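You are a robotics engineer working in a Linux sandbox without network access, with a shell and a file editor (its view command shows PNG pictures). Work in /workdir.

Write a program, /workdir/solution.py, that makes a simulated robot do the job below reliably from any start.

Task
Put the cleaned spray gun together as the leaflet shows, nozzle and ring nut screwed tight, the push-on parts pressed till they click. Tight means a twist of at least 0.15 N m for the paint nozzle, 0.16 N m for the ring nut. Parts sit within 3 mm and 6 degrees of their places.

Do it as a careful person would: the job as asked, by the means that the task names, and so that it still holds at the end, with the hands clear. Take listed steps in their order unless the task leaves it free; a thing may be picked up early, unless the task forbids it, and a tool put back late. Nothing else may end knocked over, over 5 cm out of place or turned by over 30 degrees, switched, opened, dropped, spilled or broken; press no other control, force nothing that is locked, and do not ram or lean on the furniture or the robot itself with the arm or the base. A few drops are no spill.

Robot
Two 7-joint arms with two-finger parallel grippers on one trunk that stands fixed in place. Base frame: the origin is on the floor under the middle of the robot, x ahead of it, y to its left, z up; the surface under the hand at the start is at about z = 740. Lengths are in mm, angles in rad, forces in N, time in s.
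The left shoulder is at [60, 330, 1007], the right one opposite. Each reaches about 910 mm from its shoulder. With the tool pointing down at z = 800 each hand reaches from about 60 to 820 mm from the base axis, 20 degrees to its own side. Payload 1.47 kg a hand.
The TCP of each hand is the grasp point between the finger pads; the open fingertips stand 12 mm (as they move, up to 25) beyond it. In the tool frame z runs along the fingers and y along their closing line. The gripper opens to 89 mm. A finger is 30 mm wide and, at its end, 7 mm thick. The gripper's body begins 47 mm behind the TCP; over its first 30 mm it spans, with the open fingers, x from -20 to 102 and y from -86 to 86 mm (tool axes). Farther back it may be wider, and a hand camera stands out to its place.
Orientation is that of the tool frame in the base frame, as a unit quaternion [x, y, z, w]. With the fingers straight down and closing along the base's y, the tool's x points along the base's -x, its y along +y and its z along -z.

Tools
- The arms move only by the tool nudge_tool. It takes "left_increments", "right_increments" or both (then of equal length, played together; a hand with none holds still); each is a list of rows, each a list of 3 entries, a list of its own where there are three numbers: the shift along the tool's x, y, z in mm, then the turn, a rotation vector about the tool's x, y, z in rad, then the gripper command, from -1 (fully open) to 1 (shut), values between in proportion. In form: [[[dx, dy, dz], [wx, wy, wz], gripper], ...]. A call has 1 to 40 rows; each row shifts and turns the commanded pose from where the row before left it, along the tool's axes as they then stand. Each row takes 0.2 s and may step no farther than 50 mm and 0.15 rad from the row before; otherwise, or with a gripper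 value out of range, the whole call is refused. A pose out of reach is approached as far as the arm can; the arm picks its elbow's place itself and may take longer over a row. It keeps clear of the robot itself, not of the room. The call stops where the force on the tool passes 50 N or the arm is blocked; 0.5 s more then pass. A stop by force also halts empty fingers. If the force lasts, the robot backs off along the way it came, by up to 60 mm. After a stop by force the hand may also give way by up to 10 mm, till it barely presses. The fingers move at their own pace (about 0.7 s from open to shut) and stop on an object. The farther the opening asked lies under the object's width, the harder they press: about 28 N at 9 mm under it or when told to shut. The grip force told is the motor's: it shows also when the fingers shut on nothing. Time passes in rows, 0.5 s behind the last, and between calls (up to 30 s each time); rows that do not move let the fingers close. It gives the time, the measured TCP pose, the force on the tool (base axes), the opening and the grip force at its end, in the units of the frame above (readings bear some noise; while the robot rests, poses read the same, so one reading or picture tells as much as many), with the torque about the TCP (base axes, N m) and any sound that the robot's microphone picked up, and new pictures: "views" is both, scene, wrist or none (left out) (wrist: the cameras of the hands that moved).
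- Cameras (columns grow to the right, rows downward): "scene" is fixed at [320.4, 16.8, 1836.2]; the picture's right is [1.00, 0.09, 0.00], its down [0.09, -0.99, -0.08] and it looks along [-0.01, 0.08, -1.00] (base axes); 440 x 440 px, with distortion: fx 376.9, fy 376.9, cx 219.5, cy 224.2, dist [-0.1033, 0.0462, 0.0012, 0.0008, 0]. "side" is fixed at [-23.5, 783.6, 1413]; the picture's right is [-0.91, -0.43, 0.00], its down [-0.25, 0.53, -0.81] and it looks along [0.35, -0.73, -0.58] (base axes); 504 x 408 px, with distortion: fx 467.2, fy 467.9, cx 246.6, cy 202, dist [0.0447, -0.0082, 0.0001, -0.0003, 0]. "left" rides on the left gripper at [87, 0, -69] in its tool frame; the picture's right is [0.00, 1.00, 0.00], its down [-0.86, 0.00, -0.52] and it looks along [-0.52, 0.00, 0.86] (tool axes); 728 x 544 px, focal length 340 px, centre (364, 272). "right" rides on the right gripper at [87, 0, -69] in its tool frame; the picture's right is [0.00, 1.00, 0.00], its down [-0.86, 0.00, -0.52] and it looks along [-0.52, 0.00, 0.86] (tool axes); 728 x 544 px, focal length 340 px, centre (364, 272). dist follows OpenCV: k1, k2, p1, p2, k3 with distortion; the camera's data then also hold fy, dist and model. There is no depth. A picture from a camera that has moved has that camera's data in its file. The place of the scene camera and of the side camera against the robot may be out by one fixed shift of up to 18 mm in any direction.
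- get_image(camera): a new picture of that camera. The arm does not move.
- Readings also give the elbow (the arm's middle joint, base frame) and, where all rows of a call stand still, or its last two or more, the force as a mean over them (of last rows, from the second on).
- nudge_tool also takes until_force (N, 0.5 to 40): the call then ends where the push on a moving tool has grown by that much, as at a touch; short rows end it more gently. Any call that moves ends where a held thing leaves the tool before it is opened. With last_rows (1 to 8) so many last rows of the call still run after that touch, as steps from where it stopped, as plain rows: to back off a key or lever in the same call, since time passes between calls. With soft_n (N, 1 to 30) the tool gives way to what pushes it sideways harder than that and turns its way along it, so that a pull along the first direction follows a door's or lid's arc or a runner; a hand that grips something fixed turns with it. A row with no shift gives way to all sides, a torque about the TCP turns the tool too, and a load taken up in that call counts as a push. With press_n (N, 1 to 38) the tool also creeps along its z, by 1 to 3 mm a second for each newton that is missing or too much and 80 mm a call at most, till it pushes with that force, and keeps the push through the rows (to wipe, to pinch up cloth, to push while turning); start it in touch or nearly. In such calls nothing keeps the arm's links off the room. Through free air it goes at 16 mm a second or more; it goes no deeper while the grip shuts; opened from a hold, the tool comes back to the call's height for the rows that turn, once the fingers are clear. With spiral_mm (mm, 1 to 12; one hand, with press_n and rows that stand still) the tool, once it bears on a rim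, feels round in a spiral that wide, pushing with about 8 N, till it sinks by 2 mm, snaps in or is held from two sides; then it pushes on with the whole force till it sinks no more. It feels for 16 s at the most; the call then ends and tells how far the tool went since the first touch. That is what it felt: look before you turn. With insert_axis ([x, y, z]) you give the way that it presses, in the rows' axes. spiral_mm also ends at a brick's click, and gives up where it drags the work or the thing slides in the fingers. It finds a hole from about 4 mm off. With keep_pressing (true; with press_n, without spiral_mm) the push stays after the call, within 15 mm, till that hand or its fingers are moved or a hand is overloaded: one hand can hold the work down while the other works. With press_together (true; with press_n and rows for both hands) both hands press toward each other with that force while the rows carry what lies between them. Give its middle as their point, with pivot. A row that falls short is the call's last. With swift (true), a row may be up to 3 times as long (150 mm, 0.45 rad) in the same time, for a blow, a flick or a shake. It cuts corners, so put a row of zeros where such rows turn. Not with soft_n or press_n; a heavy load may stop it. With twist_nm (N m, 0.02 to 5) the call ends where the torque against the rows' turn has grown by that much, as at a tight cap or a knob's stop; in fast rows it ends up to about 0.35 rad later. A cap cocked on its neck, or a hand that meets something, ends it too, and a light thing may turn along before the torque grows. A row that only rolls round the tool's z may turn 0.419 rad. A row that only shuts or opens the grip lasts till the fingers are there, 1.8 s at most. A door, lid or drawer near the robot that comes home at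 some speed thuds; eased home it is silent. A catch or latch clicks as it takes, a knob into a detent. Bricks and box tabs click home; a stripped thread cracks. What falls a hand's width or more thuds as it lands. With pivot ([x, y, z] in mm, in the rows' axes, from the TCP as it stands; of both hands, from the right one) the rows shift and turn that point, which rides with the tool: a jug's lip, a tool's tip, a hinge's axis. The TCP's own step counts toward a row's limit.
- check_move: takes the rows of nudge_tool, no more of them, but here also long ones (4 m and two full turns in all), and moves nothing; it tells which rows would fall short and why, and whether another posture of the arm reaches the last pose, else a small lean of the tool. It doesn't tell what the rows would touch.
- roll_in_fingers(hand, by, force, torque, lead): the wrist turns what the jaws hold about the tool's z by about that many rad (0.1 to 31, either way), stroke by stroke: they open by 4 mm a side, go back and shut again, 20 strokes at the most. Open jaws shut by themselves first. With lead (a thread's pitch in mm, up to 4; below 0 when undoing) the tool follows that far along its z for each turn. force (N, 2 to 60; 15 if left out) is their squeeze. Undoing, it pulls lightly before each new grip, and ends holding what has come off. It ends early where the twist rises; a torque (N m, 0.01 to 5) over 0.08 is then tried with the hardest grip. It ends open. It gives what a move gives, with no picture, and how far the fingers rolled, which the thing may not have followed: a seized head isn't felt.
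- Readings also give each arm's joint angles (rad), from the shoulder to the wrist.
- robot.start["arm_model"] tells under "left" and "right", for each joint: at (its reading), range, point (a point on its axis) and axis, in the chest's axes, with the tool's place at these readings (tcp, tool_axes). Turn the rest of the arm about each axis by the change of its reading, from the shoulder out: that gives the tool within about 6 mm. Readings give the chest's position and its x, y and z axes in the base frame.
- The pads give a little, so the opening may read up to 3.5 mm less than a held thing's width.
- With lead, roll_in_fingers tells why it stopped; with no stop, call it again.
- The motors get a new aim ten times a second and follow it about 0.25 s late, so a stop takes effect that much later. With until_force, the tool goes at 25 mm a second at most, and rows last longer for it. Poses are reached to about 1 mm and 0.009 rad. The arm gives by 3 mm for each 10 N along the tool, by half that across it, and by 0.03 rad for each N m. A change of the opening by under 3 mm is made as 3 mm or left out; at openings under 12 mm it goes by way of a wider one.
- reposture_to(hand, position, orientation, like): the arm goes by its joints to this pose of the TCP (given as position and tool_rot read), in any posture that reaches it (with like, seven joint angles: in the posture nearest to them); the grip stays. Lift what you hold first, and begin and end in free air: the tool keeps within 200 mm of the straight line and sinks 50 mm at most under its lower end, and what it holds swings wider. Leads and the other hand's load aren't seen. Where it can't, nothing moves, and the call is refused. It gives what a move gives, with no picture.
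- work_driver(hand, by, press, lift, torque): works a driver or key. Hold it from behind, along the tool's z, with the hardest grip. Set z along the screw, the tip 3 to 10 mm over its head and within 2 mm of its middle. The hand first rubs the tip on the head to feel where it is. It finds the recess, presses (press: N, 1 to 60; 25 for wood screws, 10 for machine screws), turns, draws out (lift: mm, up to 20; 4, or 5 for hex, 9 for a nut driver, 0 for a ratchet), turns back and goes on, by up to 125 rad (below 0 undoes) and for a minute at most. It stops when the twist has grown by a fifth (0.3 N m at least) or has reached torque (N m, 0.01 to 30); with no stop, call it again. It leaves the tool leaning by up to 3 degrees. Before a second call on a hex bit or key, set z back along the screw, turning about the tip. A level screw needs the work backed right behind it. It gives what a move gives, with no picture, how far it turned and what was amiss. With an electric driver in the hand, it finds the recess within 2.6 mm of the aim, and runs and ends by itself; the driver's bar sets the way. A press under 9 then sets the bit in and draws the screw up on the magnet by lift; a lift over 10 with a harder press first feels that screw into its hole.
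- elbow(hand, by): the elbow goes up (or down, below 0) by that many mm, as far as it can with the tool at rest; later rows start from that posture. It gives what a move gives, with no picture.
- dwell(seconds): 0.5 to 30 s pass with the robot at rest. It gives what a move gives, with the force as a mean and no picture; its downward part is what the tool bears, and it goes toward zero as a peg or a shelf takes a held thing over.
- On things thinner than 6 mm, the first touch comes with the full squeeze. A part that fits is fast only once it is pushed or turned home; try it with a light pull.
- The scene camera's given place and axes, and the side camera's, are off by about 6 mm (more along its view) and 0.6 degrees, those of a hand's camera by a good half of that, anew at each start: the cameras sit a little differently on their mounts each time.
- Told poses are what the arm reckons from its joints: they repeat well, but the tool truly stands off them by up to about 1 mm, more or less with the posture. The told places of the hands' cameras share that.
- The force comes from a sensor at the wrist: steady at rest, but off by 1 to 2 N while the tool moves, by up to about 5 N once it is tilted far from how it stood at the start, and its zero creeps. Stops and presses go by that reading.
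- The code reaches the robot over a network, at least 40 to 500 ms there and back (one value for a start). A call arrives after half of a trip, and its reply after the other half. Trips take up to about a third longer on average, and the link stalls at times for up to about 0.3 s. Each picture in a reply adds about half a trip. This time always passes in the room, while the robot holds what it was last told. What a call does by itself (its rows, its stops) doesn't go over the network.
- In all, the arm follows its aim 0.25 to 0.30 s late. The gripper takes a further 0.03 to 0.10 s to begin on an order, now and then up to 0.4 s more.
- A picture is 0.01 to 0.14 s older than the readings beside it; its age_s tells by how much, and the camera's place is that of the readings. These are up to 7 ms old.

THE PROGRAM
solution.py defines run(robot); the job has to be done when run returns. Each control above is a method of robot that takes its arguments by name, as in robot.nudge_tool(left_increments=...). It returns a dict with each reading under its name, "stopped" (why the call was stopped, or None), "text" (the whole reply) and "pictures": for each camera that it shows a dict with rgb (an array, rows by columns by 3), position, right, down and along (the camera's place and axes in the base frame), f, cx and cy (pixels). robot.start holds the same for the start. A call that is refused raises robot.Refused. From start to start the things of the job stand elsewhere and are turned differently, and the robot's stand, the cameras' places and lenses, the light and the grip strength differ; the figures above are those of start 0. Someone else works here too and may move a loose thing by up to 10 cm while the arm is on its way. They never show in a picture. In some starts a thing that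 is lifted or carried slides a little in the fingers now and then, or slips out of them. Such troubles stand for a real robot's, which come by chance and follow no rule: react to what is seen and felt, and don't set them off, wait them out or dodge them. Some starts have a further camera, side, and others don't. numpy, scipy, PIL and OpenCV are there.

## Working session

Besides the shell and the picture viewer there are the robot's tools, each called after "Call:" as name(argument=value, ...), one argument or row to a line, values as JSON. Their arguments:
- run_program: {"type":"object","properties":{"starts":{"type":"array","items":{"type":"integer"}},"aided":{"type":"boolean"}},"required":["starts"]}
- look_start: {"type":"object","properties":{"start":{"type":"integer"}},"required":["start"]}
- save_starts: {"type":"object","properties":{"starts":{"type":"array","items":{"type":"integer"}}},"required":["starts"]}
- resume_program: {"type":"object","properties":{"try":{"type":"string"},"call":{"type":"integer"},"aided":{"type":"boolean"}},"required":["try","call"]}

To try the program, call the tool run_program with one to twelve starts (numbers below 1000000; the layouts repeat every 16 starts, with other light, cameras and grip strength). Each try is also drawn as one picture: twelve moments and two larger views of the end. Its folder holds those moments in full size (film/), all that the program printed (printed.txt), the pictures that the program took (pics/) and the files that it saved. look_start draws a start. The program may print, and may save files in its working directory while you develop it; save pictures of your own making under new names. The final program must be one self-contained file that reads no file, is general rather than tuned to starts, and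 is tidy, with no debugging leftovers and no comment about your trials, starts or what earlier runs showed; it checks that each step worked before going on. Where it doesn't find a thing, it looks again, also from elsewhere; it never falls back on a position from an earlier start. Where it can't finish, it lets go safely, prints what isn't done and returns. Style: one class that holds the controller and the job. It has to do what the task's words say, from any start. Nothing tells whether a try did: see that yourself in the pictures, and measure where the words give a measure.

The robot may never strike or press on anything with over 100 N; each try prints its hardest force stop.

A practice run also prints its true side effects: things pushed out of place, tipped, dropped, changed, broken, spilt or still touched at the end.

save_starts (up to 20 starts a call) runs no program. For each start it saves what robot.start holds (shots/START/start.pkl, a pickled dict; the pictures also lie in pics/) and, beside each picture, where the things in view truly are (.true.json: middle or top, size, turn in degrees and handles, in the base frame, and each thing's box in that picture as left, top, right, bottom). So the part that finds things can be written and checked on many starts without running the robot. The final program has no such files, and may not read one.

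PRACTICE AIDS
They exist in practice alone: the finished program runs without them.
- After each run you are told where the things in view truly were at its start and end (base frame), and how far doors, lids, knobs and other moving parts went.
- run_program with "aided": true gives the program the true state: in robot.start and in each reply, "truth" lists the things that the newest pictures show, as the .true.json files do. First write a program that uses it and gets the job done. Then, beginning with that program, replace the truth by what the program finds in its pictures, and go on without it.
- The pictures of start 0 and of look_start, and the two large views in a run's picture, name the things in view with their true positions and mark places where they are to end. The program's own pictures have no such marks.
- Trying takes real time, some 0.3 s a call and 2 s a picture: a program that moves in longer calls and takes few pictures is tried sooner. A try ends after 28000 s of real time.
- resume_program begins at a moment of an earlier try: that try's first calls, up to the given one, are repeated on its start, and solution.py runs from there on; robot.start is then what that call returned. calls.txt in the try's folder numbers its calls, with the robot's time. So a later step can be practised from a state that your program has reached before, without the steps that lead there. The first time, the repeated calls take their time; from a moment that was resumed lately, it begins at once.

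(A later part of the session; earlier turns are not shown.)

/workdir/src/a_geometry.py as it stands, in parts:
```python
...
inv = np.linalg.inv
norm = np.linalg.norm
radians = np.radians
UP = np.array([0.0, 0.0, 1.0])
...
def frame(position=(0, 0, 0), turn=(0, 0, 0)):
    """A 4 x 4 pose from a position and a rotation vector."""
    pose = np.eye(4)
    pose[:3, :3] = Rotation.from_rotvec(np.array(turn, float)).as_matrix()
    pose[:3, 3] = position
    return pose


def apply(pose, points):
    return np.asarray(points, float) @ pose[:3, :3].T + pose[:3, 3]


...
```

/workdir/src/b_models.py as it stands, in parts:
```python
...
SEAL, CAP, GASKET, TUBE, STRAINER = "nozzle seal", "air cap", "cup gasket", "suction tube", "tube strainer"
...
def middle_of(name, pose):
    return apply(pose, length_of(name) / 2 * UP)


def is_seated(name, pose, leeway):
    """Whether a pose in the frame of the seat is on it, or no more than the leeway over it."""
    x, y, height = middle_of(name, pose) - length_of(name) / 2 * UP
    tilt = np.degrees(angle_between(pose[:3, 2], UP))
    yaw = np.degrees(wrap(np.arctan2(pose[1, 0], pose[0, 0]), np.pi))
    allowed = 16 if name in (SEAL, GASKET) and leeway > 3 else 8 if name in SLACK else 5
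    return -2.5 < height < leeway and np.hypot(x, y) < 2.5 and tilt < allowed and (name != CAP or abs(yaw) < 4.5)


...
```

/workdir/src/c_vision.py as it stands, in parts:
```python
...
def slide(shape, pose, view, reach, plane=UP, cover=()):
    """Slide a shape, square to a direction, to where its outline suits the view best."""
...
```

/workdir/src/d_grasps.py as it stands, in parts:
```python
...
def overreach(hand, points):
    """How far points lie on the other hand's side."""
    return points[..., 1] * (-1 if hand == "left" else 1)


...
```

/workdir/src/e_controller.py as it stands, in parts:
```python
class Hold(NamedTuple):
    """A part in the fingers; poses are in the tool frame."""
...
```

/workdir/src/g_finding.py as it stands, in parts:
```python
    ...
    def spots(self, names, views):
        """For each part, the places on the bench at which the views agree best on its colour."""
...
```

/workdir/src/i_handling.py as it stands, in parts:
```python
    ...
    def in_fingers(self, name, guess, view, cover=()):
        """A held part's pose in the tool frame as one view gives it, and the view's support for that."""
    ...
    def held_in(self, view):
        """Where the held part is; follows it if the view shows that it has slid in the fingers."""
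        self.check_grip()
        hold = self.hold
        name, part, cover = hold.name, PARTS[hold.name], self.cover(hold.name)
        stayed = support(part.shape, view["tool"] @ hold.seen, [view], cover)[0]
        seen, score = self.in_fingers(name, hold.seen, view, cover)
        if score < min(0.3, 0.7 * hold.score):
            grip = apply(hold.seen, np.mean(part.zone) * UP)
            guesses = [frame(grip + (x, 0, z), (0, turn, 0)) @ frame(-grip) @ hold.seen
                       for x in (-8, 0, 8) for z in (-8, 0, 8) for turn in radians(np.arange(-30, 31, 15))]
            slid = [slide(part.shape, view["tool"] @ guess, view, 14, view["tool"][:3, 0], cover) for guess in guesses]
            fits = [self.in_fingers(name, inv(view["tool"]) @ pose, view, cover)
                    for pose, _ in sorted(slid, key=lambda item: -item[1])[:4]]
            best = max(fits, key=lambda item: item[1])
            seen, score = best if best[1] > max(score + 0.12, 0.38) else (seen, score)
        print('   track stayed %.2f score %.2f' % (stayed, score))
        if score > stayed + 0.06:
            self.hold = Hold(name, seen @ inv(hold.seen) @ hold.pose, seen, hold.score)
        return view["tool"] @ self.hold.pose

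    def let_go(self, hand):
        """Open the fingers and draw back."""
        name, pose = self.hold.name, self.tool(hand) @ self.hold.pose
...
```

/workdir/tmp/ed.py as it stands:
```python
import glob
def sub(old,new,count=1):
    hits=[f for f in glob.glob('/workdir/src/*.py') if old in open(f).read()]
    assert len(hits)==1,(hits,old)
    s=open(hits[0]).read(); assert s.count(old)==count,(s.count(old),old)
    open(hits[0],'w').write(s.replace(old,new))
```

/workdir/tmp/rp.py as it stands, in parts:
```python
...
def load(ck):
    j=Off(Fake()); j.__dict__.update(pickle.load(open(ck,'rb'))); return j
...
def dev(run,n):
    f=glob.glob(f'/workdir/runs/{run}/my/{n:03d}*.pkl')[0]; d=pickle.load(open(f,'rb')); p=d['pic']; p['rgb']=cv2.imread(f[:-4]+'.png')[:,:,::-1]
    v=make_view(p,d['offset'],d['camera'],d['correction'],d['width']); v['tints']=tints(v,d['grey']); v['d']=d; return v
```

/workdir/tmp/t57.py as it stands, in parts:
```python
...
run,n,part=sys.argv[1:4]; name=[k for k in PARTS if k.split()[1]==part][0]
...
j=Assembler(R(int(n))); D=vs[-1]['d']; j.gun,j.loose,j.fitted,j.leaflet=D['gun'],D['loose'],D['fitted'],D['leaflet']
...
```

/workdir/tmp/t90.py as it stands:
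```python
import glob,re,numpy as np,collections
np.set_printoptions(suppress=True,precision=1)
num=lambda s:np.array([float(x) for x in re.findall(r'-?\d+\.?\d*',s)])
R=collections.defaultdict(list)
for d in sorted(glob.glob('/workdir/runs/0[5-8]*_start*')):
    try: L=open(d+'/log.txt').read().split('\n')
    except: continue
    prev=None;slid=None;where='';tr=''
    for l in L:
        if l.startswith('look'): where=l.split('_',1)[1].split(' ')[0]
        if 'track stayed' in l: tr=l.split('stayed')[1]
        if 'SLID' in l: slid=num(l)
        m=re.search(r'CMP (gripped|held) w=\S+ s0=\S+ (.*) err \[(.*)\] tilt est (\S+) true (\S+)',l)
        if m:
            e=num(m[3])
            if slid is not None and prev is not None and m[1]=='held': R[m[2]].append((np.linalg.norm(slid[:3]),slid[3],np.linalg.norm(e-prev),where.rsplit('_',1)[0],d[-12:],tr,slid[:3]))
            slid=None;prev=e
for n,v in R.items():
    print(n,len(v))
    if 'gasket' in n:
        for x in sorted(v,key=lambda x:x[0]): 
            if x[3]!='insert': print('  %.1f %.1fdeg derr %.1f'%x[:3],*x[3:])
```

```bash
cd /workdir; cat >> tmp/t90.py <<'EOF'
print('-----')
for n,v in R.items():
    if 'seal' in n: continue
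    for x in sorted(v,key=lambda x:x[0]):
        if x[3] in('pick','take','line_up','lay_down') and (x[0]>1.5 or x[1]>4) and x[2]<1.6: print('%s %.1f %.1fdeg derr %.1f'%(n,*x[:3]),x[3],x[4],x[6])
EOF
sed -i "s/0\[5-8\]/0[4-8]/" tmp/t90.py; python3 tmp/t90.py | sed -n '/-----/,$p' | cut -c1-120 | head -70; for r in 074_start89 076_start101 076_start105 043_start34 043_start36; do echo $r; sed -n '/===== cup/,$p' runs/$r/log.txt | grep -m1 -B6 ">> nudge_tool.*left the tool" | grep -v ^look | cut -c1-150; done
```

```text
-----
air cap 4.0 0.8deg derr 1.2 line_up 076_start105 [-0.2 -0.1 -4. ]
cup gasket 1.6 1.5deg derr 1.3 take 081_start110 [-0.4  0.1 -1.5]
cup gasket 1.8 0.6deg derr 1.5 take 081_start112 [ 1.2 -0.6 -1.1]
cup gasket 2.0 3.6deg derr 0.4 pick /061_start59 [-1.7 -0.3  1. ]
cup gasket 2.1 0.7deg derr 1.0 line_up 081_start110 [ 0.8 -1.8 -0.8]
air filter 1.6 1.2deg derr 1.6 pick /048_start53 [ 1.5 -0.2 -0.6]
air filter 1.6 1.3deg derr 1.0 pick /045_start42 [ 1.5 -0.2 -0.6]
air filter 1.6 1.2deg derr 1.0 pick /073_start82 [ 1.4 -0.  -0.7]
air filter 1.7 1.2deg derr 0.8 pick /067_start77 [ 1.5 -0.1 -0.8]
air filter 1.7 1.9deg derr 1.6 line_up /067_start75 [ 1.7  0.1 -0.3]
air filter 1.7 0.9deg derr 1.2 line_up /067_start78 [ 1.5  0.1 -0.9]
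air filter 1.8 1.4deg derr 0.9 pick /046_start48 [ 1.6  0.5 -0.7]
air filter 2.3 1.1deg derr 1.4 pick /048_start59 [ 1.8 -0.2 -1.3]
valve spring 1.5 2.7deg derr 1.1 line_up 081_start113 [ 1.5 -0.1 -0. ]
valve spring 1.6 2.3deg derr 1.2 line_up /074_start92 [ 1.5  0.1 -0.5]
valve spring 1.6 2.0deg derr 1.5 line_up /045_start42 [ 1.5 -0.4 -0.3]
valve spring 1.6 0.6deg derr 0.8 line_up /048_start59 [ 1.6 -0.2  0.1]
valve spring 1.6 3.0deg derr 0.8 line_up /046_start46 [ 1.6 -0.2 -0.1]
valve spring 1.6 2.7deg derr 1.0 pick /072_start82 [-1.6 -0.1 -0.2]
valve spring 1.6 1.7deg derr 1.3 line_up 081_start109 [1.4 0.  0.8]
valve spring 1.7 4.1deg derr 0.9 line_up /073_start85 [ 1.1 -0.1 -1.3]
valve spring 1.7 4.3deg derr 1.0 pick /074_start87 [-1.6 -0.1  0.5]
valve spring 1.7 0.1deg derr 1.3 pick /073_start82 [ 1.5 -0.1  0.8]
valve spring 1.7 1.9deg derr 1.5 line_up /064_start62 [ 1.6 -0.4 -0.5]
valve spring 1.8 3.0deg derr 1.0 line_up /045_start43 [1.3 0.2 1.2]
valve spring 1.8 1.2deg derr 1.2 pick /043_start32 [-0.9  0.3  1.5]
valve spring 1.8 2.8deg derr 1.1 pick /048_start54 [-1.8 -0.2 -0.4]
valve spring 1.8 1.8deg derr 1.2 line_up /046_start47 [ 1.7 -0.2 -0.6]
air baffle 4.6 0.4deg derr 0.2 line_up /043_start37 [ 0.1 -0.1 -4.6]
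air baffle 4.8 0.1deg derr 1.5 line_up 076_start101 [-0.8 -0.1 -4.7]
valve stem 1.5 0.7deg derr 1.5 pick /065_start71 [-0.4  1.1  0.9]
valve stem 1.5 1.2deg derr 0.8 pick /065_start71 [-1.  -0.8  0.8]
valve stem 1.7 3.6deg derr 0.7 pick /044_start37 [-1.7  0.3  0. ]
valve stem 2.0 4.1deg derr 1.5 line_up /048_start54 [-2.  -0.4  0.1]
valve stem 2.9 4.4deg derr 0.7 take 081_start106 [-2.7 -0.6  0.5]
valve stem 2.9 3.9deg derr 0.9 pick /045_start24 [-2.7  0.5  0.9]
valve stem 3.1 5.5deg derr 0.4 line_up /044_start38 [-3.  -0.1  0.7]
valve stem 3.5 5.1deg derr 1.3 pick /065_start74 [-3.3  0.6  0.8]
valve stem 4.4 11.6deg derr 1.2 pick /067_start79 [ 2.6 -0.1 -3.6]
fan knob 0.3 5.6deg derr 0.5 line_up /045_start42 [-0.3  0.1  0.2]
fan knob 1.7 8.1deg derr 0.4 lay_down 078_start101 [-1.6  0.1 -0.6]
fan knob 1.8 0.1deg derr 1.0 line_up /043_start34 [-0.3 -0.  -1.8]
filter cover 1.5 0.5deg derr 1.4 line_up /047_start51 [-0.2 -0.9 -1.2]
filter cover 2.2 0.3deg derr 1.0 line_up /074_start93 [-0.3  0.  -2.2]
ring nut 1.8 0.6deg derr 1.3 line_up 076_start104 [-0.   0.2  1.8]
ring nut 3.1 0.2deg derr 1.3 line_up /067_start79 [-0.1 -0.2  3. ]
ring nut 6.4 1.2deg derr 0.8 pick 076_start101 [ 0.1 -0.3  6.3]
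074_start89
move right True [ 521.16 -217.67  825.6 ] [-0.29 -0.29 -0.28] [-1.4 -0.4  0. ] {'until_force': 3}  
  CMP located cup gasket err [-1.81  0.59  1.03] tilt est 91.2 true 90.0
grip right 1.2 5.1 26.1 [-1.5 -0.4 -0.1]
grip right 0 5.1 26.5 [-1.5 -0.4 -0.1]
  CMP gripped w=5.1 s0=0.55 cup gasket err [-1.73  0.78  1.02] tilt est 91.2 true 91.0
   >> nudge_tool stopped in row 7 (right hand): the held thing left the tool; the commanded pose is now the measured one
076_start101
  CMP gripped w=5.1 s0=0.57 cup gasket err [ 0.43 -0.42  0.52] tilt est 89.6 true 91.0
move right True [ 473.2  -318.28  904.87] [-0.1  0.2  0.4] [-0.6 -0.3 -0.3]   
   track stayed 0.76 score 0.71
  CMP held w=5.1 s0=0.57 cup gasket err [ 0.7  -0.33  0.99] tilt est 89.5 true 91.0
   >> nudge_tool stopped in row 6 (right hand): the held thing left the tool; the commanded pose is now the measured one
076_start105
  CMP gripped w=4.7 s0=0.47 cup gasket err [ 1.48 -1.4   1.16] tilt est 88.7 true 90.0
move right True [ 524.21 -216.96  905.55] [-0.3  -0.07  0.3 ] [ 0.3  0.1 -0.2]   
   track stayed 0.56 score 0.70
  SLID [ 0.09 -0.34 -0.01] 0.2 deg
  CMP held w=4.7 s0=0.47 cup gasket err [ 2.17 -0.2   1.48] tilt est 89.1 true 90.0
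   >> nudge_tool stopped in row 7 (right hand): the held thing left the tool; the commanded pose is now the measured one
043_start34
move right True [ 473.23 -119.29  825.96] [ 0.25  0.21 -0.81] [-0.6  0.5  0.7] {'until_force': 3}  
  CMP located cup gasket err [ 0.23 -1.54  0.89] tilt est 90.6 true 90.0
grip right 1.2 4.8 25.5 [-0.4  0.6  1. ]
grip right 0 4.8 25.8 [-0.4  0.6  0.9]
  CMP gripped w=4.8 s0=0.39 cup gasket err [ 1.5  -0.29  0.89] tilt est 90.5 true 90.0
   >> nudge_tool stopped in row 2 (right hand): the held thing left the tool; the commanded pose is now the measured one
043_start36
  CMP gripped w=4.0 s0=0.48 cup gasket err [-1.07  1.7   0.35] tilt est 91.2 true 90.0
move left True [412.27  31.15 859.74] [-0.1  0.  -0.6] [ 0.   0.6 -0.2]   
   track stayed 0.63 score 0.66
  CMP held w=4.0 s0=0.48 cup gasket err [-1.44  1.72  0.94] tilt est 91.3 true 90.0
   >> nudge_tool stopped in row 7 (left hand): the held thing left the tool; the commanded pose is now the measured one
```

```bash
cd /workdir/tmp && cat > e34.py <<'EOF'
from ed import sub
sub('''        seen, score = self.in_fingers(name, hold.seen, view, cover)
        if score < min(0.3, 0.7 * hold.score):
            grip = apply(hold.seen, np.mean(part.zone) * UP)
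            guesses = [frame(grip + (x, 0, z), (0, turn, 0)) @ frame(-grip) @ hold.seen
                       for x in (-8, 0, 8) for z in (-8, 0, 8) for turn in radians(np.arange(-30, 31, 15))]
            slid = [slide(part.shape, view["tool"] @ guess, view, 14, view["tool"][:3, 0], cover) for guess in guesses]
            fits = [self.in_fingers(name, inv(view["tool"]) @ pose, view, cover)
                    for pose, _ in sorted(slid, key=lambda item: -item[1])[:4]]
            best = max(fits, key=lambda item: item[1])
            seen, score = best if best[1] > max(score + 0.12, 0.38) else (seen, score)
        print('   track stayed %.2f score %.2f' % (stayed, score))
        if score > stayed + 0.06:
''', '''        seen, score = self.in_fingers(name, hold.seen, view, cover)

        def between_jaws(pose):
            return abs(middle_of(name, pose)[1] - middle_of(name, hold.seen)[1]) < 2

        if score < min(0.3, 0.7 * hold.score) and name != GASKET:
            grip = apply(hold.seen, np.mean(part.zone) * UP)
            guesses = [frame(grip + (x, 0, z), (0, turn, 0)) @ frame(-grip) @ hold.seen
                       for x in (-8, 0, 8) for z in (-8, 0, 8) for turn in radians(np.arange(-30, 31, 15))]
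            slid = [slide(part.shape, view["tool"] @ guess, view, 14, view["tool"][:3, 0], cover) for guess in guesses]
            slid = [inv(view["tool"]) @ pose for pose, _ in sorted(slid, key=lambda item: -item[1])]
            fits = [self.in_fingers(name, pose, view, cover) for pose in islice(filter(between_jaws, slid), 4)]
            best = max(fits, key=lambda item: item[1], default=(seen, score))
            seen, score = best if best[1] > max(score + 0.12, 0.38) else (seen, score)
        print('   track stayed %.2f score %.2f' % (stayed, score))
        if score > stayed + 0.06 and between_jaws(seen):
''')
EOF
python3 e34.py; cd ..; cat > tmp/t92.py <<'EOF'
exec(open('/workdir/tmp/rp.py').read())
for run,n in (('081_start110',185),('081_start110',214),('081_start112',176)):
    v=dev(run,n); d=v['d']; j=load(f'/workdir/runs/{run}/my/ck_gasket.ck'); j.loose=d['loose']; j.hold=Hold(*d['held']); j.check_grip=lambda:None
    old=j.hold; j.held_in(v); print(middle_of(GASKET,j.hold.pose)-middle_of(GASKET,old.pose))
EOF
python3 tmp/t92.py; for s in 110 112; do echo "== $s"; grep -v "watch\|track" runs/081_start$s/log.txt | sed -n '/===== cup gasket/,/===== suction/p' | awk '/^look/{n=substr($3,4,3);next} /^move .* True|^grip|unreach/{next} n>'$((s==110?217:212))'{print n,$0}' | sed -e 's/  */ /g' -e 's/; the commanded.*//' -e 's/cup gasket//' -e 's/the force on the tool changed by as much as was asked/F/' | grep -v ">> nudge_tool stopped in row.*F$" | cut -c1-120 | head -60; done
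```

```text
   track stayed 0.08 score 0.20
[ 1.23 -1.73 -2.28]
   track stayed 0.23 score 0.31
[0.2  0.77 0.61]
   track stayed -0.03 score 0.13
[-1.    1.04 -0.17]
== 110
218 TRUE seat miss [-1.15 0.53 -1.67] tilt 90 yaw -180.0
218 seat  score 0.58 height 0.3 tilt 0.8 [-0.23 -0.19] yaw -0.0
219 TRUE seat miss [-1.15 0.53 -1.67] tilt 90 yaw -180.0
219 gasket short 9.049584695225716
219 >> nudge_tool stopped in row 7 (left hand): the held thing left the tool
220 TRUE seat miss [-1.15 -8.47 -1.67] tilt 90 yaw -180.0
220 gasket short -0.8535232202807297
221 CMP located  err [ 1.17 -3.63 0.77] tilt est 90.0 true 90.0
222 CMP gripped w=5.2 s0=0.52  err [ 1.14 -3.68 0.77] tilt est 89.7 true 84.0
222 SETBACK  it doesn't click
223 CMP held w=5.2 s0=0.52  err [ 1.73 -3.97 0.39] tilt est 89.6 true 84.0
224 CMP held w=5.2 s0=0.52  err [0.4 1.21 1.67] tilt est 89.8 true 84.0
225 CMP held w=5.2 s0=0.52  err [1.22 0.77 1.05] tilt est 90.2 true 85.0
225 move left False [475.77 -21.67 890.59] [ 0.45 -2.1 0.01] [ 0.2 -1.1 -0.2] {'until_force': 7} stopped in row 11 (left
226 SLID [-0.11 -0.19 0.43] 0.8 deg
226 CMP held w=5.2 s0=0.52  err [1.3 1.42 0.67] tilt est 89.5 true 85.0
226 inserted to 7.5 of 9.2 [ 0.2 -1.1 -0.2]
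227 TRUE seat miss [-1.15 -7.47 -1.67] tilt 90 yaw -1.0
227 seat  score 0.59 height 8.1 tilt 1.1 [-0.15 -0.02] yaw 0.0
228 move left False [476.18 -30.83 856.83] [ 0.11 -3.56 0.65] [ 0.4 -0.9 0.4] {'until_force': 2.5} stopped in row 17 (le
228 >> nudge_tool heard: snap
228 pushed 1.4 [ 6.1 -15.9 -4.6] True
229 TRUE seat miss [-1.15 0.53 -0.67] tilt 90 yaw 0.0
229 seat  score 0.53 height -0.1 tilt 0.5 [-0.01 0.09] yaw -0.0
229 ===== suction tube t=1346 real=1074
== 112
213 CMP located  err [0.54 1.44 0.87] tilt est 0.0 true 180.0
214 CMP gripped w=7.6 s0=0.17  err [ 7.23 -3.37 -0. ] tilt est 0.2 true 180.0
215 CMP held w=7.6 s0=0.17  err [ 7.14 -3.85 0.34] tilt est 0.4 true 180.0
216 SLID [-1.68 -1.24 1.97] 5.2 deg
216 CMP held w=7.6 s0=0.17  err [ 5.17 -0.55 -5.89] tilt est 94.6 true 90.0
216 move left False [298.99 -48.9 773.77] [ 0.4 -0.9 6.49] [ 0. -0.4 0. ] {'until_force': 3} stopped in row 26 (left han
216 SEARCH ['']
216 move left False [235.25 62.53 990.55] [ 29.74 -127.24 -130.09] [ 0. -0.3 -0.7] [-1.138, -0.408, 2.609, 2.129, -0.806
216 move left False [ 264.99 -64.7 1070. ] [ 0. -0.3 -209.74] [ 0. -0.3 -0.6] [-1.138, -0.41, 2.609, 2.128, -0.806, 1.20
219 candidate  0.62 [-119.38 -78.02 19.32] [-0.68 -0.72 -0.09]
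219 candidate  0.00 [ 48.53 -277.01 35. ] [ 0. -1. 0.]
219 candidate  1.04 [-121.25 -76.53 28.91] [-0.71 -0.7 0. ]
219 plan  left direct True lean 0 az -45 held [-0. -2.5 49.58] [0. 1. 0.] 0.9s
222 CMP located  err [0.92 0.8 1.97] tilt est 90.9 true 90.0
223 CMP gripped w=5.0 s0=0.50  err [1.74 0.67 1.98] tilt est 91.1 true 91.0
224 CMP held w=4.7 s0=0.50  err [2.39 0.76 2.05] tilt est 91.1 true 91.0
225 CMP held w=4.7 s0=0.50  err [1.04 2.33 2.27] tilt est 89.7 true 92.0
226 CMP held w=4.7 s0=0.50  err [2.17 1.73 2.24] tilt est 90.2 true 91.0
227 SLID [-5.9 2.86 12.12] 0.3 deg
227 CMP held w=5.0 s0=0.50  err [ -3.83 1.42 -10.36] tilt est 90.3 true 95.0
227 >> nudge_tool the left tool went since the first touch: [1.0, -0.1, -0.6] | stopped in row 2 (left hand): it sank an
228 SLID [-7.18 -0.64 11.2 ] 0.8 deg
228 CMP held w=5.0 s0=0.50  err [ -7.77 1.38 -21.43] tilt est 89.9 true 95.0
228 inserted to 9.7 of 9.2 [ 0.8 -1.7 -0.1]
228 SETBACK  it doesn't go on
229 SLID [ -0.91 -2.9 -11.58] 1.1 deg
229 CMP held w=5.0 s0=0.50  err [-10.01 3.65 -10.43] tilt est 89.7 true 94.0
230 CMP held w=5.0 s0=0.50  err [-10.37 3.26 -9.71] tilt est 90.2 true 94.0
231 CMP held w=5.0 s0=0.50  err [-10.53 3.4 -9.35] tilt est 90.2 true 94.0
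232 CMP held w=5.0 s0=0.50  err [-10.93 6.06 -9.28] tilt est 89.6 true 99.0
232 inserted to 7.2 of 9.2 [ 0.2 -3.6 -0.4]
233 TRUE seat miss [ 185.5 -244.87 -98.99] tilt 0 yaw 51.0
233 seat  score -0.16 height -0.0 tilt 0.6 [ 0.02 -0. ] yaw 0.0
235 TRUE seat miss [ 185.5 -244.87 -98.99] tilt 0 yaw 51.0
235 seat  score -0.20 height -0.5 tilt 1.3 [ 0.02 -0.06] yaw -0.0
235 SETBACK  it doesn't sit in its place
237 TRUE seat miss [ 185.5 -244.87 -98.99] tilt 0 yaw 51.0
237 seat  score -0.18 height -1.3 tilt 2.9 [0.02 0.1 ] yaw 0.0
239 TRUE seat miss [ 185.5 -244.87 -98.99] tilt 0 yaw 51.0
239 seat  score -0.20 height -1.5 tilt 2.9 [-0.02 -0.07] yaw -0.0
239 SEARCH ['']
242 candidate  0.00 [ 0.24 -72.81 99.66] [ 0. -1. -0.05]
242 candidate  0.00 [ 48.53 -277.01 35. ] [ 0. -1. 0.]
242 candidate  0.87 [ 177.64 -296.07 28.96] [ 0.45 -0.89 0.01]
242 plan  right direct True lean 1 az 27 held [-0. -2.5 49.58] [0. 1. 0.] 1.6s
243 SETBACK  something has been moved
244 SEARCH ['']
247 candidate  0.00 [ 177.64 -296.07 28.96] [ 0.45 -0.89 0.01]
247 candidate  0.00 [ 48.53 -277.01 35. ] [ 0. -1. 0.]
247 candidate  1.05 [ 185.75 -318.03 1.91] [-0. -0. 1.]
247 plan  left direct False lean 38 az -0 held [-12.96 24.7 28.66] [ 0.62 0. -0.79] 2.1s
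250 move left False [ 603.97 -232.17 764.14] [-0.28 1.33 0.9 ] [-0.5 -0.8 -0.6] {'until_force': 2} stopped in row 6 (lef
251 CMP located  err [0.41 1.13 0.88] tilt est 0.0 true 0.0
252 CMP gripped w=7.6 s0=0.61  err [-0.08 0.52 -1.29] tilt est 0.2 true 1.0
253 CMP held w=7.6 s0=0.61  err [ 0.49 0.72 -0.74] tilt est 0.3 true 1.0
254 CMP held w=7.6 s0=0.61  err [1.45 2.06 0.62] tilt est 89.9 true 90.0
254 move left False [298.22 -52.33 772.6 ] [ 0.8 0. 12.58] [ 0. -0.7 -1.1] {'until_force': 3} stopped in row 21 (left ha
254 SEARCH ['']
254 move left False [235.25 60.04 990.55] [ 28.67 -127.27 -135.46] [-0.2 -0.5 -1.2] [0.951, 0.463, 0.628, 2.077, -1.126,
254 move left False [ 263.92 -67.23 1070. ] [ -0.1 -0.1 -215.21] [ 0. -0.7 -1.2] [0.953, 0.464, 0.627, 2.077, -1.126, 1.
```

```bash
cd /workdir/tmp && cat > e35.py <<'EOF'
from ed import sub
sub('''        if score > stayed + 0.06 and between_jaws(seen):
''','''        if score > max(stayed + 0.06, hold.score / 2) and between_jaws(seen):
''')
sub('''        way = 0.03 * norm(spots - self.gun[:3, 3], axis=1) + 0.3 * np.maximum(overreach(hand, spots) - 120, 0)
''','''        way = (0.03 * norm(spots - self.gun[:3, 3], axis=1) + 0.3 * np.maximum(overreach(hand, spots) - 120, 0)
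               + 0.3 * np.maximum(370 - spots[:, 0], 0))
''')
sub('''"""A level place on the bench with room all round, not too far across for a hand."""''','''"""A level place on the bench with room all round, not too far across for a hand nor too near the trunk."""''')
EOF
python3 e35.py; cd ..; python3 tmp/t92.py; sed -n '/===== air cap/,/===== cup/p' runs/081_start112/log.txt | grep "TRUE\|  seat\|inserted\|roll\|SLID\|plan" | cut -c1-140; echo; for r in runs/07[4-6]_* runs/081_*; do [ -f $r/log.txt ] && sed -n '/===== air cap/,/===== ring/p' $r/log.txt | grep "TRUE\|  seat" | tail -2 | sed -e 's/.*yaw//' | tr '\n' ' '; done; sed -n '/===== nozzle seal/,/===== paint/p' runs/081_start112/log.txt | grep "TRUE\|  seat\|inserted\|pushed\|SLID\|plan\|SETB" | cut -c1-140
```

```text
   track stayed 0.08 score 0.20
[0. 0. 0.]
   track stayed 0.23 score 0.31
[0.2  0.77 0.61]
   track stayed -0.03 score 0.13
[0. 0. 0.]
  plan air cap left direct True lean 0 az -60 held [ 0.  -0.  34.3] [-0. -0. -1.] 0.4s
  SLID [ 0.58 -0.06  0.02] 2.1 deg
   inserted to 0.5 of 5 [-1.4  0.9  4.3]
  TRUE seat miss [ 0.65 -1.17 -0.69] tilt 0 yaw 94.0
  seat air cap score 0.50 height -0.4 tilt 0.8 [-0.25 -0.4 ] yaw 3.5
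  plan ring nut left direct True lean 0 az -0 held [ 0.    0.   28.04] [ 0. -0. -1.] 0.4s
   inserted to 6.6 of 9 [0.2 0.  0.4]
  TRUE seat miss [-0.35 -1.17  5.26] tilt 0 yaw -86.0
  seat ring nut score 0.60 height 5.9 tilt 0.9 [-0.11  0.36] yaw -0.0
   >> roll_in_fingers fingers rolled: 13.998 | strokes: 6
   >> roll_in_fingers fingers rolled: 4.59 | strokes: 4 | stopped: the twist at the wrist rose to the torque asked for
  TRUE seat miss [-0.35 -1.17  0.26] tilt 0 yaw -76.0
  seat ring nut score 0.60 height -0.2 tilt 0.8 [-0.27  0.24] yaw -0.0

 -92.0  -1.6  -90.0  -0.7  90.0  -0.5  -90.0  0.2  90.0  -1.9  -89.0  -0.2  -90.0  -0.3  91.0  0.7  91.0  0.6  93.0  0.2  -89.0  1.4  91.0  -0.2  -89.0  -0.7  -90.0  -0.0  90.0  -0.0  90.0  0.4  93.0  0.2  94.0  3.5  90.0  0.0   TRUE seat miss [-0.35  2.83 15.14] tilt 46 yaw -114.0
  seat nozzle seal score -0.08 height 8.4 tilt 4.3 [0.16 0.34] yaw -0.0
  TRUE seat miss [-0.35  2.83 15.14] tilt 46 yaw -114.0
  seat nozzle seal score 0.49 height 16.2 tilt 45.6 [-0.44  2.41] yaw 0.8
  plan nozzle seal left direct True lean 31 az -72 held [11.52  0.   22.53] [-0.26 -0.   -0.97] 7.0s
  SLID [-2.12  0.01  1.12] 7.3 deg
   inserted to 6.7 of 7 [ 0.1 -0.4 -0.1]
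  TRUE seat miss [-0.35 -1.17  5.14] tilt 17 yaw -108.0
  seat nozzle seal score 0.54 height 2.9 tilt 1.3 [-0.4  -0.05] yaw 0.0
  TRUE seat miss [-0.35 -1.17  5.14] tilt 17 yaw -108.0
  seat nozzle seal score 0.62 height 5.4 tilt 17.4 [-0.34  0.61] yaw -0.6
SETBACK nozzle seal it doesn't sit in its place
  plan nozzle seal left direct True lean 2 az -90 held [-11.52   0.    22.53] [ 0.26 -0.   -0.97] 4.8s
  SLID [-0.72  0.01 -1.05] 14.5 deg
   inserted to 3.8 of 7 [ 0.2 -0.8  0.6]
  TRUE seat miss [-0.35 -1.17  4.14] tilt 14 yaw -108.0
  seat nozzle seal score 0.63 height 3.8 tilt 1.9 [-0.04  0.49] yaw -0.0
  TRUE seat miss [-0.35 -1.17  4.14] tilt 14 yaw -108.0
  seat nozzle seal score 0.59 height 3.4 tilt 6.7 [-0.06  0.45] yaw -0.4
   pushed 0.1 [-3.2  1.5  8.2] False
  TRUE seat miss [-0.35 -1.17 -0.86] tilt 0 yaw -110.0
  seat nozzle seal score 0.63 height -0.7 tilt 0.5 [-0.14  0.05] yaw 0.0
  TRUE seat miss [-0.35 -1.17 -0.86] tilt 0 yaw -110.0
  seat nozzle seal score 0.64 height -0.2 tilt 1.3 [ 0.31 -0.  ] yaw 0.0
```

```bash
cd /workdir; sed -i 's/abs(yaw) < 4.5)/abs(yaw) < 3.5)/' src/b_models.py; cat tmp/drop.py; ./cfg None 11
```

```text
exec(open('/workdir/tmp/full.py').read().split('def run(')[0])
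class Drop(Full):
    """dev only: lets each listed part fall once while it is carried"""
    pending=False
    def mount(s,name):
        s.pending=name.split()[1] in DROPS
        s.rng=np.random.default_rng(abs(int(s.gun[0,3]*1000))+len(s.done)+SEED)
        super().mount(name)
    def travel(s,h,goal):
        if s.pending and s.hold and sys._getframe(1).f_code.co_name in('bring','thread_seal'):
            s.pending=False; poses=s.path(h,s.route(h,goal),40,0.14)
            k=max(2,int(len(poses)*s.rng.uniform(0.25,0.8))); rows=s.rows(h,poses[:k+2]); old=s.opening[h]
            for r in rows[-2:]: r[2]=float(1-2*(s.width(h)+14)/OPEN)
            s.call('nudge_tool',**{h+'_increments':rows[-40:]}); s.aim[h]=s.tool(h); s.grip(h,0); s.look(h)
            print('  DROPPED at',s.tool(h)[:3,3]-s.gun[:3,3]); s.true(s.hold.name)
            raise Setback('(drop)')
        super().travel(h,goal)
CHAINS=[['fan knob'],['air filter','filter cover'],list(PARTS)[3:10],[GASKET],[TUBE,STRAINER]]
def run(robot):
    j=Drop(robot);bad=[]
    try:
        if RESUME: j.restore(RESUME[0]); j.reading=dict(robot.start); j.done=list(j.fitted)
        else: j.set_up()
        for chain in CHAINS:
            for name in chain:
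                if name in j.done or RESUME and list(PARTS).index(name)<[n.split()[1] for n in PARTS].index(RESUME[0].split('ck_')[1][:-3]): continue
                if RESUME and name.split()[1] in RESUME[1:]: raise StopIteration
                try: j.mount(name); j.done.append(name)
                except Setback as e:
                    print('FAILED',e); j.true(name); bad.append(str(e)); j.stand_clear(); j.strayed.pop(name,None) if name not in j.loose else 0; break
    except StopIteration: pass
    except Exception: traceback.print_exc(file=sys.stdout); bad.append('CRASH')
    print('END t=%.0f real=%.0f'%(j.reading['time'],time.time()-j.t0))
    sys.stdout=j.out; print('FAILED:',bad,'t=%.0f'%j.reading['time'])
RESUME=['/workdir/runs/067_start76/my/ck_gasket.ck','tube'];SEED=6
DROPS=[n.split()[1] for n in PARTS]
2301 lines
```

Call:
run_program(
  starts=[114,115,116,117,118,119],
  aided=true,
)

```text
start 114: the program ran to its end; ended at 521 s after 315 calls; force stops 0; side effects: hg cover is still touched; picture: runs/082_start114/film.png
truly, at the start (base frame, mm): valve spring middle [292.0, 503.0, 758.0], turned 127.0 degrees; valve stem middle [368.0, 521.0, 766.0], turned -156.0 degrees; nozzle seal middle [275.0, 440.0, 757.0], turned -90.0 degrees; air baffle middle [433.0, 331.0, 752.0], turned 30.0 degrees; air cap middle [228.0, 291.0, 765.0], turned -99.0 degrees; air filter middle [483.0, 227.0, 761.0], turned -6.0 degrees; paint nozzle middle [558.0, 232.0, 754.0], turned 166.0 degrees; ring nut middle [515.0, 141.0, 754.0], turned 62.0 degrees; filter cover middle [259.0, 116.0, 750.0], turned 126.0 degrees; fan knob middle [512.0, 25.0, 748.0], turned 36.0 degrees; cup gasket middle [473.0, -117.0, 775.0], turned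 180.0 degrees; suction tube middle [364.0, -110.0, 763.0], turned 0.0 degrees; tube strainer middle [281.0, -114.0, 764.0], turned 180.0 degrees; flow cup middle [460.0, 660.0, 781.0], turned -90.0 degrees; paint sieve middle [360.0, 660.0, 762.0], turned -90.0 degrees; bubble level middle [280.0, 660.0, 759.0], turned -90.0 degrees
truly, at the end (base frame, mm): valve spring middle [292.0, 503.0, 758.0], turned 127.0 degrees; valve stem middle [368.0, 521.0, 766.0], turned -156.0 degrees; nozzle seal middle [275.0, 440.0, 757.0], turned -90.0 degrees; air baffle middle [433.0, 331.0, 752.0], turned 30.0 degrees; air cap middle [228.0, 291.0, 765.0], turned -99.0 degrees; air filter middle [425.0, 220.0, 811.0], turned 171.0 degrees; paint nozzle middle [558.0, 232.0, 754.0], turned 166.0 degrees; ring nut middle [506.0, 419.0, 760.0], turned 77.0 degrees; filter cover middle [171.0, 156.0, 745.0], turned -45.0 degrees; fan knob middle [369.0, 160.0, 819.0], turned 37.0 degrees; cup gasket middle [473.0, -117.0, 775.0], turned 180.0 degrees; suction tube middle [364.0, -110.0, 763.0], turned 0.0 degrees; tube strainer middle [281.0, -114.0, 764.0], turned 180.0 degrees
FAILED: ['CRASH'] t=521

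start 115: the program ran to its end; ended at 4736 s after 2260 calls; force stops 3, the hardest at 50 N; side effects: none; picture: runs/082_start115/film.png
truly, at the start (base frame, mm): valve spring middle [473.0, 211.0, 764.0], turned 81.0 degrees; valve stem middle [476.0, 99.0, 772.0], turned 140.0 degrees; nozzle seal middle [325.0, 240.0, 757.0], turned -90.0 degrees; air baffle middle [362.0, 13.0, 746.0], turned -118.0 degrees; air cap middle [646.0, 278.0, 761.0], turned 146.0 degrees; air filter middle [561.0, 201.0, 767.0], turned 96.0 degrees; paint nozzle middle [514.0, 323.0, 754.0], turned 43.0 degrees; ring nut middle [420.0, 153.0, 760.0], turned -85.0 degrees; filter cover middle [331.0, 357.0, 750.0], turned 12.0 degrees; fan knob middle [534.0, -13.0, 748.0], turned 62.0 degrees; cup gasket middle [523.0, -317.0, 775.0], turned -180.0 degrees; suction tube middle [414.0, -310.0, 763.0], turned 0.0 degrees; tube strainer middle [331.0, -314.0, 764.0], turned 180.0 degrees; leaflet middle [747.0, -39.0, 873.0], turned -84.0 degrees
truly, at the end (base frame, mm): valve spring middle [475.0, -39.0, 863.0], turned -173.0 degrees; valve stem middle [474.0, -40.0, 882.0], turned 48.0 degrees; nozzle seal middle [476.0, -39.0, 867.0], turned -124.0 degrees; air baffle middle [476.0, -39.0, 871.0], turned 54.0 degrees; air cap middle [475.0, -40.0, 898.0], turned -88.0 degrees; air filter middle [476.0, 20.0, 811.0], turned -147.0 degrees; paint nozzle middle [475.0, -40.0, 890.0], turned -70.0 degrees; ring nut middle [186.0, 33.0, 72.0], turned 172.0 degrees; filter cover middle [475.0, 20.0, 827.0], turned -143.0 degrees; fan knob middle [419.0, -40.0, 819.0], turned 143.0 degrees; cup gasket middle [475.0, -114.0, 840.0], turned -180.0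 degrees; suction tube middle [475.0, -162.0, 840.0], turned 180.0 degrees; tube strainer middle [475.0, -214.0, 840.0], turned 0.0 degrees; leaflet middle [747.0, -39.0, 873.0], turned -84.0 degrees; bubble level middle [330.0, 460.0, 759.0], turned -90.0 degrees; paint sieve middle [410.0, 460.0, 762.0], turned -90.0 degrees
FAILED: ["ring nut: it doesn't lie as planned"] t=4735

start 116: the program ran to its end; ended at 1918 s after 1211 calls; force stops 0; side effects: none; picture: runs/082_start116/film.png
truly, at the start (base frame, mm): valve spring middle [595.0, 60.0, 758.0], turned -148.0 degrees; valve stem middle [485.0, 501.0, 766.0], turned -6.0 degrees; nozzle seal middle [375.0, 390.0, 757.0], turned -90.0 degrees; air baffle middle [595.0, 197.0, 746.0], turned 97.0 degrees; air cap middle [483.0, 345.0, 767.0], turned -69.0 degrees; air filter middle [552.0, 264.0, 767.0], turned -45.0 degrees; paint nozzle middle [629.0, 466.0, 754.0], turned 59.0 degrees; ring nut middle [412.0, 140.0, 754.0], turned -171.0 degrees; filter cover middle [611.0, 398.0, 756.0], turned -106.0 degrees; fan knob middle [344.0, 317.0, 754.0], turned 26.0 degrees; cup gasket middle [573.0, -167.0, 775.0], turned 180.0 degrees; suction tube middle [464.0, -160.0, 763.0], turned 0.0 degrees; tube strainer middle [381.0, -164.0, 764.0], turned 180.0 degrees; leaflet middle [781.0, 83.0, 873.0], turned -103.0 degrees
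truly, at the end (base frame, mm): 
FAILED: ["nozzle seal: it doesn't sit in its place"] t=1917

start 117: the program ran to its end; ended at 2837 s after 1299 calls; force stops 0; side effects: hg aircap is still touched; hg gasket is still touched; picture: runs/082_start117/film.png
truly, at the start (base frame, mm): valve spring middle [581.0, 214.0, 758.0], turned -71.0 degrees; valve stem middle [524.0, -15.0, 766.0], turned -122.0 degrees; nozzle seal middle [275.0, 240.0, 757.0], turned -90.0 degrees; air baffle middle [347.0, 16.0, 746.0], turned -17.0 degrees; air cap middle [319.0, -85.0, 761.0], turned 138.0 degrees; air filter middle [268.0, 5.0, 761.0], turned -103.0 degrees; paint nozzle middle [325.0, -175.0, 754.0], turned 62.0 degrees; ring nut middle [472.0, 169.0, 760.0], turned -173.0 degrees; filter cover middle [630.0, 263.0, 750.0], turned 102.0 degrees; fan knob middle [313.0, 143.0, 754.0], turned -61.0 degrees; cup gasket middle [473.0, -317.0, 775.0], turned -180.0 degrees; suction tube middle [364.0, -310.0, 763.0], turned 0.0 degrees; tube strainer middle [281.0, -314.0, 764.0], turned 180.0 degrees
truly, at the end (base frame, mm): valve spring middle [425.0, -40.0, 863.0], turned -140.0 degrees; valve stem middle [425.0, -39.0, 882.0], turned -78.0 degrees; nozzle seal middle [425.0, -40.0, 867.0], turned 68.0 degrees; air baffle middle [426.0, -40.0, 871.0], turned 74.0 degrees; air cap middle [173.0, -138.0, 752.0], turned -107.0 degrees; air filter middle [341.0, 21.0, 761.0], turned -147.0 degrees; paint nozzle middle [425.0, -40.0, 890.0], turned 172.0 degrees; ring nut middle [472.0, 169.0, 760.0], turned -173.0 degrees; filter cover middle [630.0, 263.0, 750.0], turned 102.0 degrees; fan knob middle [369.0, -40.0, 819.0],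 turned -13.0 degrees; cup gasket middle [149.0, -272.0, 742.0], turned 155.0 degrees; suction tube middle [364.0, -310.0, 763.0], turned 0.0 degrees; tube strainer middle [281.0, -314.0, 764.0], turned 180.0 degrees; flow cup middle [460.0, 460.0, 781.0], turned -90.0 degrees; paint sieve middle [360.0, 460.0, 762.0], turned -90.0 degrees; bubble level middle [280.0, 460.0, 759.0], turned -90.0 degrees
FAILED: ["air filter: it isn't to be found", "air cap: it isn't to be found", 'CRASH'] t=2837

start 118: the program ran to its end; ended at 2154 s after 1232 calls; force stops 0; side effects: none; picture: runs/082_start118/film.png
truly, at the start (base frame, mm): valve spring middle [300.0, -90.0, 758.0], turned -157.0 degrees; valve stem middle [401.0, -61.0, 766.0], turned -92.0 degrees; nozzle seal middle [325.0, 240.0, 757.0], turned -90.0 degrees; air baffle middle [318.0, -187.0, 746.0], turned 49.0 degrees; air cap middle [441.0, 367.0, 761.0], turned -64.0 degrees; air filter middle [502.0, 360.0, 761.0], turned 32.0 degrees; paint nozzle middle [406.0, -147.0, 754.0], turned -1.0 degrees; ring nut middle [452.0, 179.0, 760.0], turned -75.0 degrees; filter cover middle [544.0, 219.0, 756.0], turned -144.0 degrees; fan knob middle [577.0, -111.0, 748.0], turned 148.0 degrees; cup gasket middle [523.0, -317.0, 775.0], turned 180.0 degrees; suction tube middle [414.0, -310.0, 763.0], turned 0.0 degrees; tube strainer middle [331.0, -314.0, 764.0], turned 180.0 degrees
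truly, at the end (base frame, mm): valve spring middle [476.0, -40.0, 863.0], turned -45.0 degrees; valve stem middle [475.0, -40.0, 882.0], turned -128.0 degrees; nozzle seal middle [475.0, -40.0, 867.0], turned -175.0 degrees; air baffle middle [475.0, -40.0, 871.0], turned 43.0 degrees; air cap middle [475.0, -40.0, 898.0], turned -90.0 degrees; air filter middle [475.0, 20.0, 811.0], turned -42.0 degrees; paint nozzle middle [475.0, -40.0, 890.0], turned -145.0 degrees; ring nut middle [475.0, -40.0, 872.0], turned -6.0 degrees; filter cover middle [475.0, 20.0, 827.0], turned 177.0 degrees; fan knob middle [419.0, -40.0, 819.0], turned -81.0 degrees; cup gasket middle [475.0, -115.0, 840.0], turned 0.0 degrees; suction tube middle [475.0, -162.0, 840.0], turned 0.0 degrees; tube strainer middle [475.0, -214.0, 840.0], turned 0.0 degrees; bubble level middle [330.0, 460.0, 759.0], turned -90.0 degrees; paint sieve middle [410.0, 460.0, 762.0], turned -90.0 degrees; flow cup middle [510.0, 460.0, 781.0], turned -90.0 degrees
FAILED: [] t=2154

start 119: the program ran to its end; ended at 1119 s after 613 calls; force stops 0; side effects: none; picture: runs/082_start119/film.png
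truly, at the start (base frame, mm): valve spring middle [313.0, -39.0, 758.0], turned 94.0 degrees; valve stem middle [353.0, 118.0, 766.0], turned 123.0 degrees; nozzle seal middle [325.0, 390.0, 757.0], turned -90.0 degrees; air baffle middle [561.0, 419.0, 752.0], turned 58.0 degrees; air cap middle [530.0, 344.0, 767.0], turned -26.0 degrees; air filter middle [633.0, 424.0, 761.0], turned 70.0 degrees; paint nozzle middle [383.0, 179.0, 754.0], turned 69.0 degrees; ring nut middle [550.0, 219.0, 760.0], turned 51.0 degrees; filter cover middle [381.0, 284.0, 756.0], turned -179.0 degrees; fan knob middle [405.0, 34.0, 748.0], turned 120.0 degrees; cup gasket middle [523.0, -167.0, 775.0], turned -180.0 degrees; suction tube middle [414.0, -160.0, 763.0], turned 0.0 degrees; tube strainer middle [331.0, -164.0, 764.0], turned 180.0 degrees
truly, at the end (base frame, mm): valve spring middle [476.0, 110.0, 863.0], turned 130.0 degrees; valve stem middle [476.0, 111.0, 883.0], turned -39.0 degrees; nozzle seal middle [151.0, 90.0, 48.0], turned -48.0 degrees; air baffle middle [561.0, 419.0, 752.0], turned 58.0 degrees; air cap middle [530.0, 344.0, 767.0], turned -26.0 degrees; air filter middle [475.0, 170.0, 811.0], turned 11.0 degrees; paint nozzle middle [383.0, 179.0, 754.0], turned 69.0 degrees; ring nut middle [550.0, 219.0, 760.0], turned 51.0 degrees; filter cover middle [475.0, 170.0, 827.0], turned 111.0 degrees; fan knob middle [419.0, 110.0, 819.0], turned 64.0 degrees; cup gasket middle [523.0, -167.0, 775.0], turned -180.0 degrees; suction tube middle [414.0, -160.0, 763.0], turned 0.0 degrees; tube strainer middle [331.0, -164.0, 764.0], turned 180.0 degrees; leaflet middle [749.0, 70.0, 873.0], turned -87.0 degrees
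FAILED: ['CRASH'] t=1119
```

```bash
cd /workdir; for s in 114 117 119; do grep -A40 Traceback runs/082_start$s/log.txt | grep -v "^ *[~^]*$" | cut -c1-160 | tail -14; done
```

```text
    self.search()
  File "<string>", line 25, in search
  File "solution.py", line 1339, in search
    self.identify(views)
  File "solution.py", line 1317, in identify
    options = [[(0.45, name, None)] + candidates(name, spots[name])
  File "solution.py", line 1296, in candidates
    near = distances(props, spots, 99) < np.hypot(radius_of(name), length_of(name) / 2) + 5
  File "solution.py", line 217, in distances
    low, high = points.min(1) - limit, points.max(1) + limit
    return umr_minimum(a, axis, None, out, keepdims, initial, where)
ValueError: zero-size array to reduction operation minimum which has no identity
END t=521 real=632
    self.search()
  File "<string>", line 25, in search
  File "solution.py", line 1339, in search
    self.identify(views)
  File "solution.py", line 1317, in identify
    options = [[(0.45, name, None)] + candidates(name, spots[name])
  File "solution.py", line 1296, in candidates
    near = distances(props, spots, 99) < np.hypot(radius_of(name), length_of(name) / 2) + 5
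  File "solution.py", line 217, in distances
    low, high = points.min(1) - limit, points.max(1) + limit
    return umr_minimum(a, axis, None, out, keepdims, initial, where)
ValueError: zero-size array to reduction operation minimum which has no identity
END t=2837 real=2659
    self.search()
  File "<string>", line 25, in search
  File "solution.py", line 1339, in search
    self.identify(views)
  File "solution.py", line 1317, in identify
    options = [[(0.45, name, None)] + candidates(name, spots[name])
  File "solution.py", line 1296, in candidates
    near = distances(props, spots, 99) < np.hypot(radius_of(name), length_of(name) / 2) + 5
  File "solution.py", line 217, in distances
    low, high = points.min(1) - limit, points.max(1) + limit
    return umr_minimum(a, axis, None, out, keepdims, initial, where)
ValueError: zero-size array to reduction operation minimum which has no identity
END t=1119 real=1247
```

```bash
cd /workdir/tmp && cat > e36.py <<'EOF'
from ed import sub
sub('''    low, high = points.min(1) - limit, points.max(1) + limit
''','''    low, high = points.min(1, initial=np.inf) - limit, points.max(1, initial=-np.inf) + limit
''')
EOF
python3 e36.py; cd ..; ls runs/082_start117/film | tail -4; ls runs/082_start117/pics | tail -2; python3 - <<'EOF'
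import cv2,glob,numpy as np
ims=[]
for r in ('082_start117','082_start114'):
    f=sorted(glob.glob(f'/workdir/runs/{r}/film/*'))
    print([x.split('/')[-1] for x in f][-3:])
    im=cv2.imread(f[-1]); print(im.shape); ims.append(cv2.resize(im,(660,int(660*im.shape[0]/im.shape[1]))))
cv2.imwrite('/workdir/tmp/o.png',np.hstack(ims))
EOF
```

```text
08_1454s.png
09_1899s.png
10_2422s.png
11_2837s.png
998_left.json
998_left.png
['09_1899s.png', '10_2422s.png', '11_2837s.png']
(400, 640, 3)
['09_344s.png', '10_423s.png', '11_521s.png']
(400, 640, 3)
```

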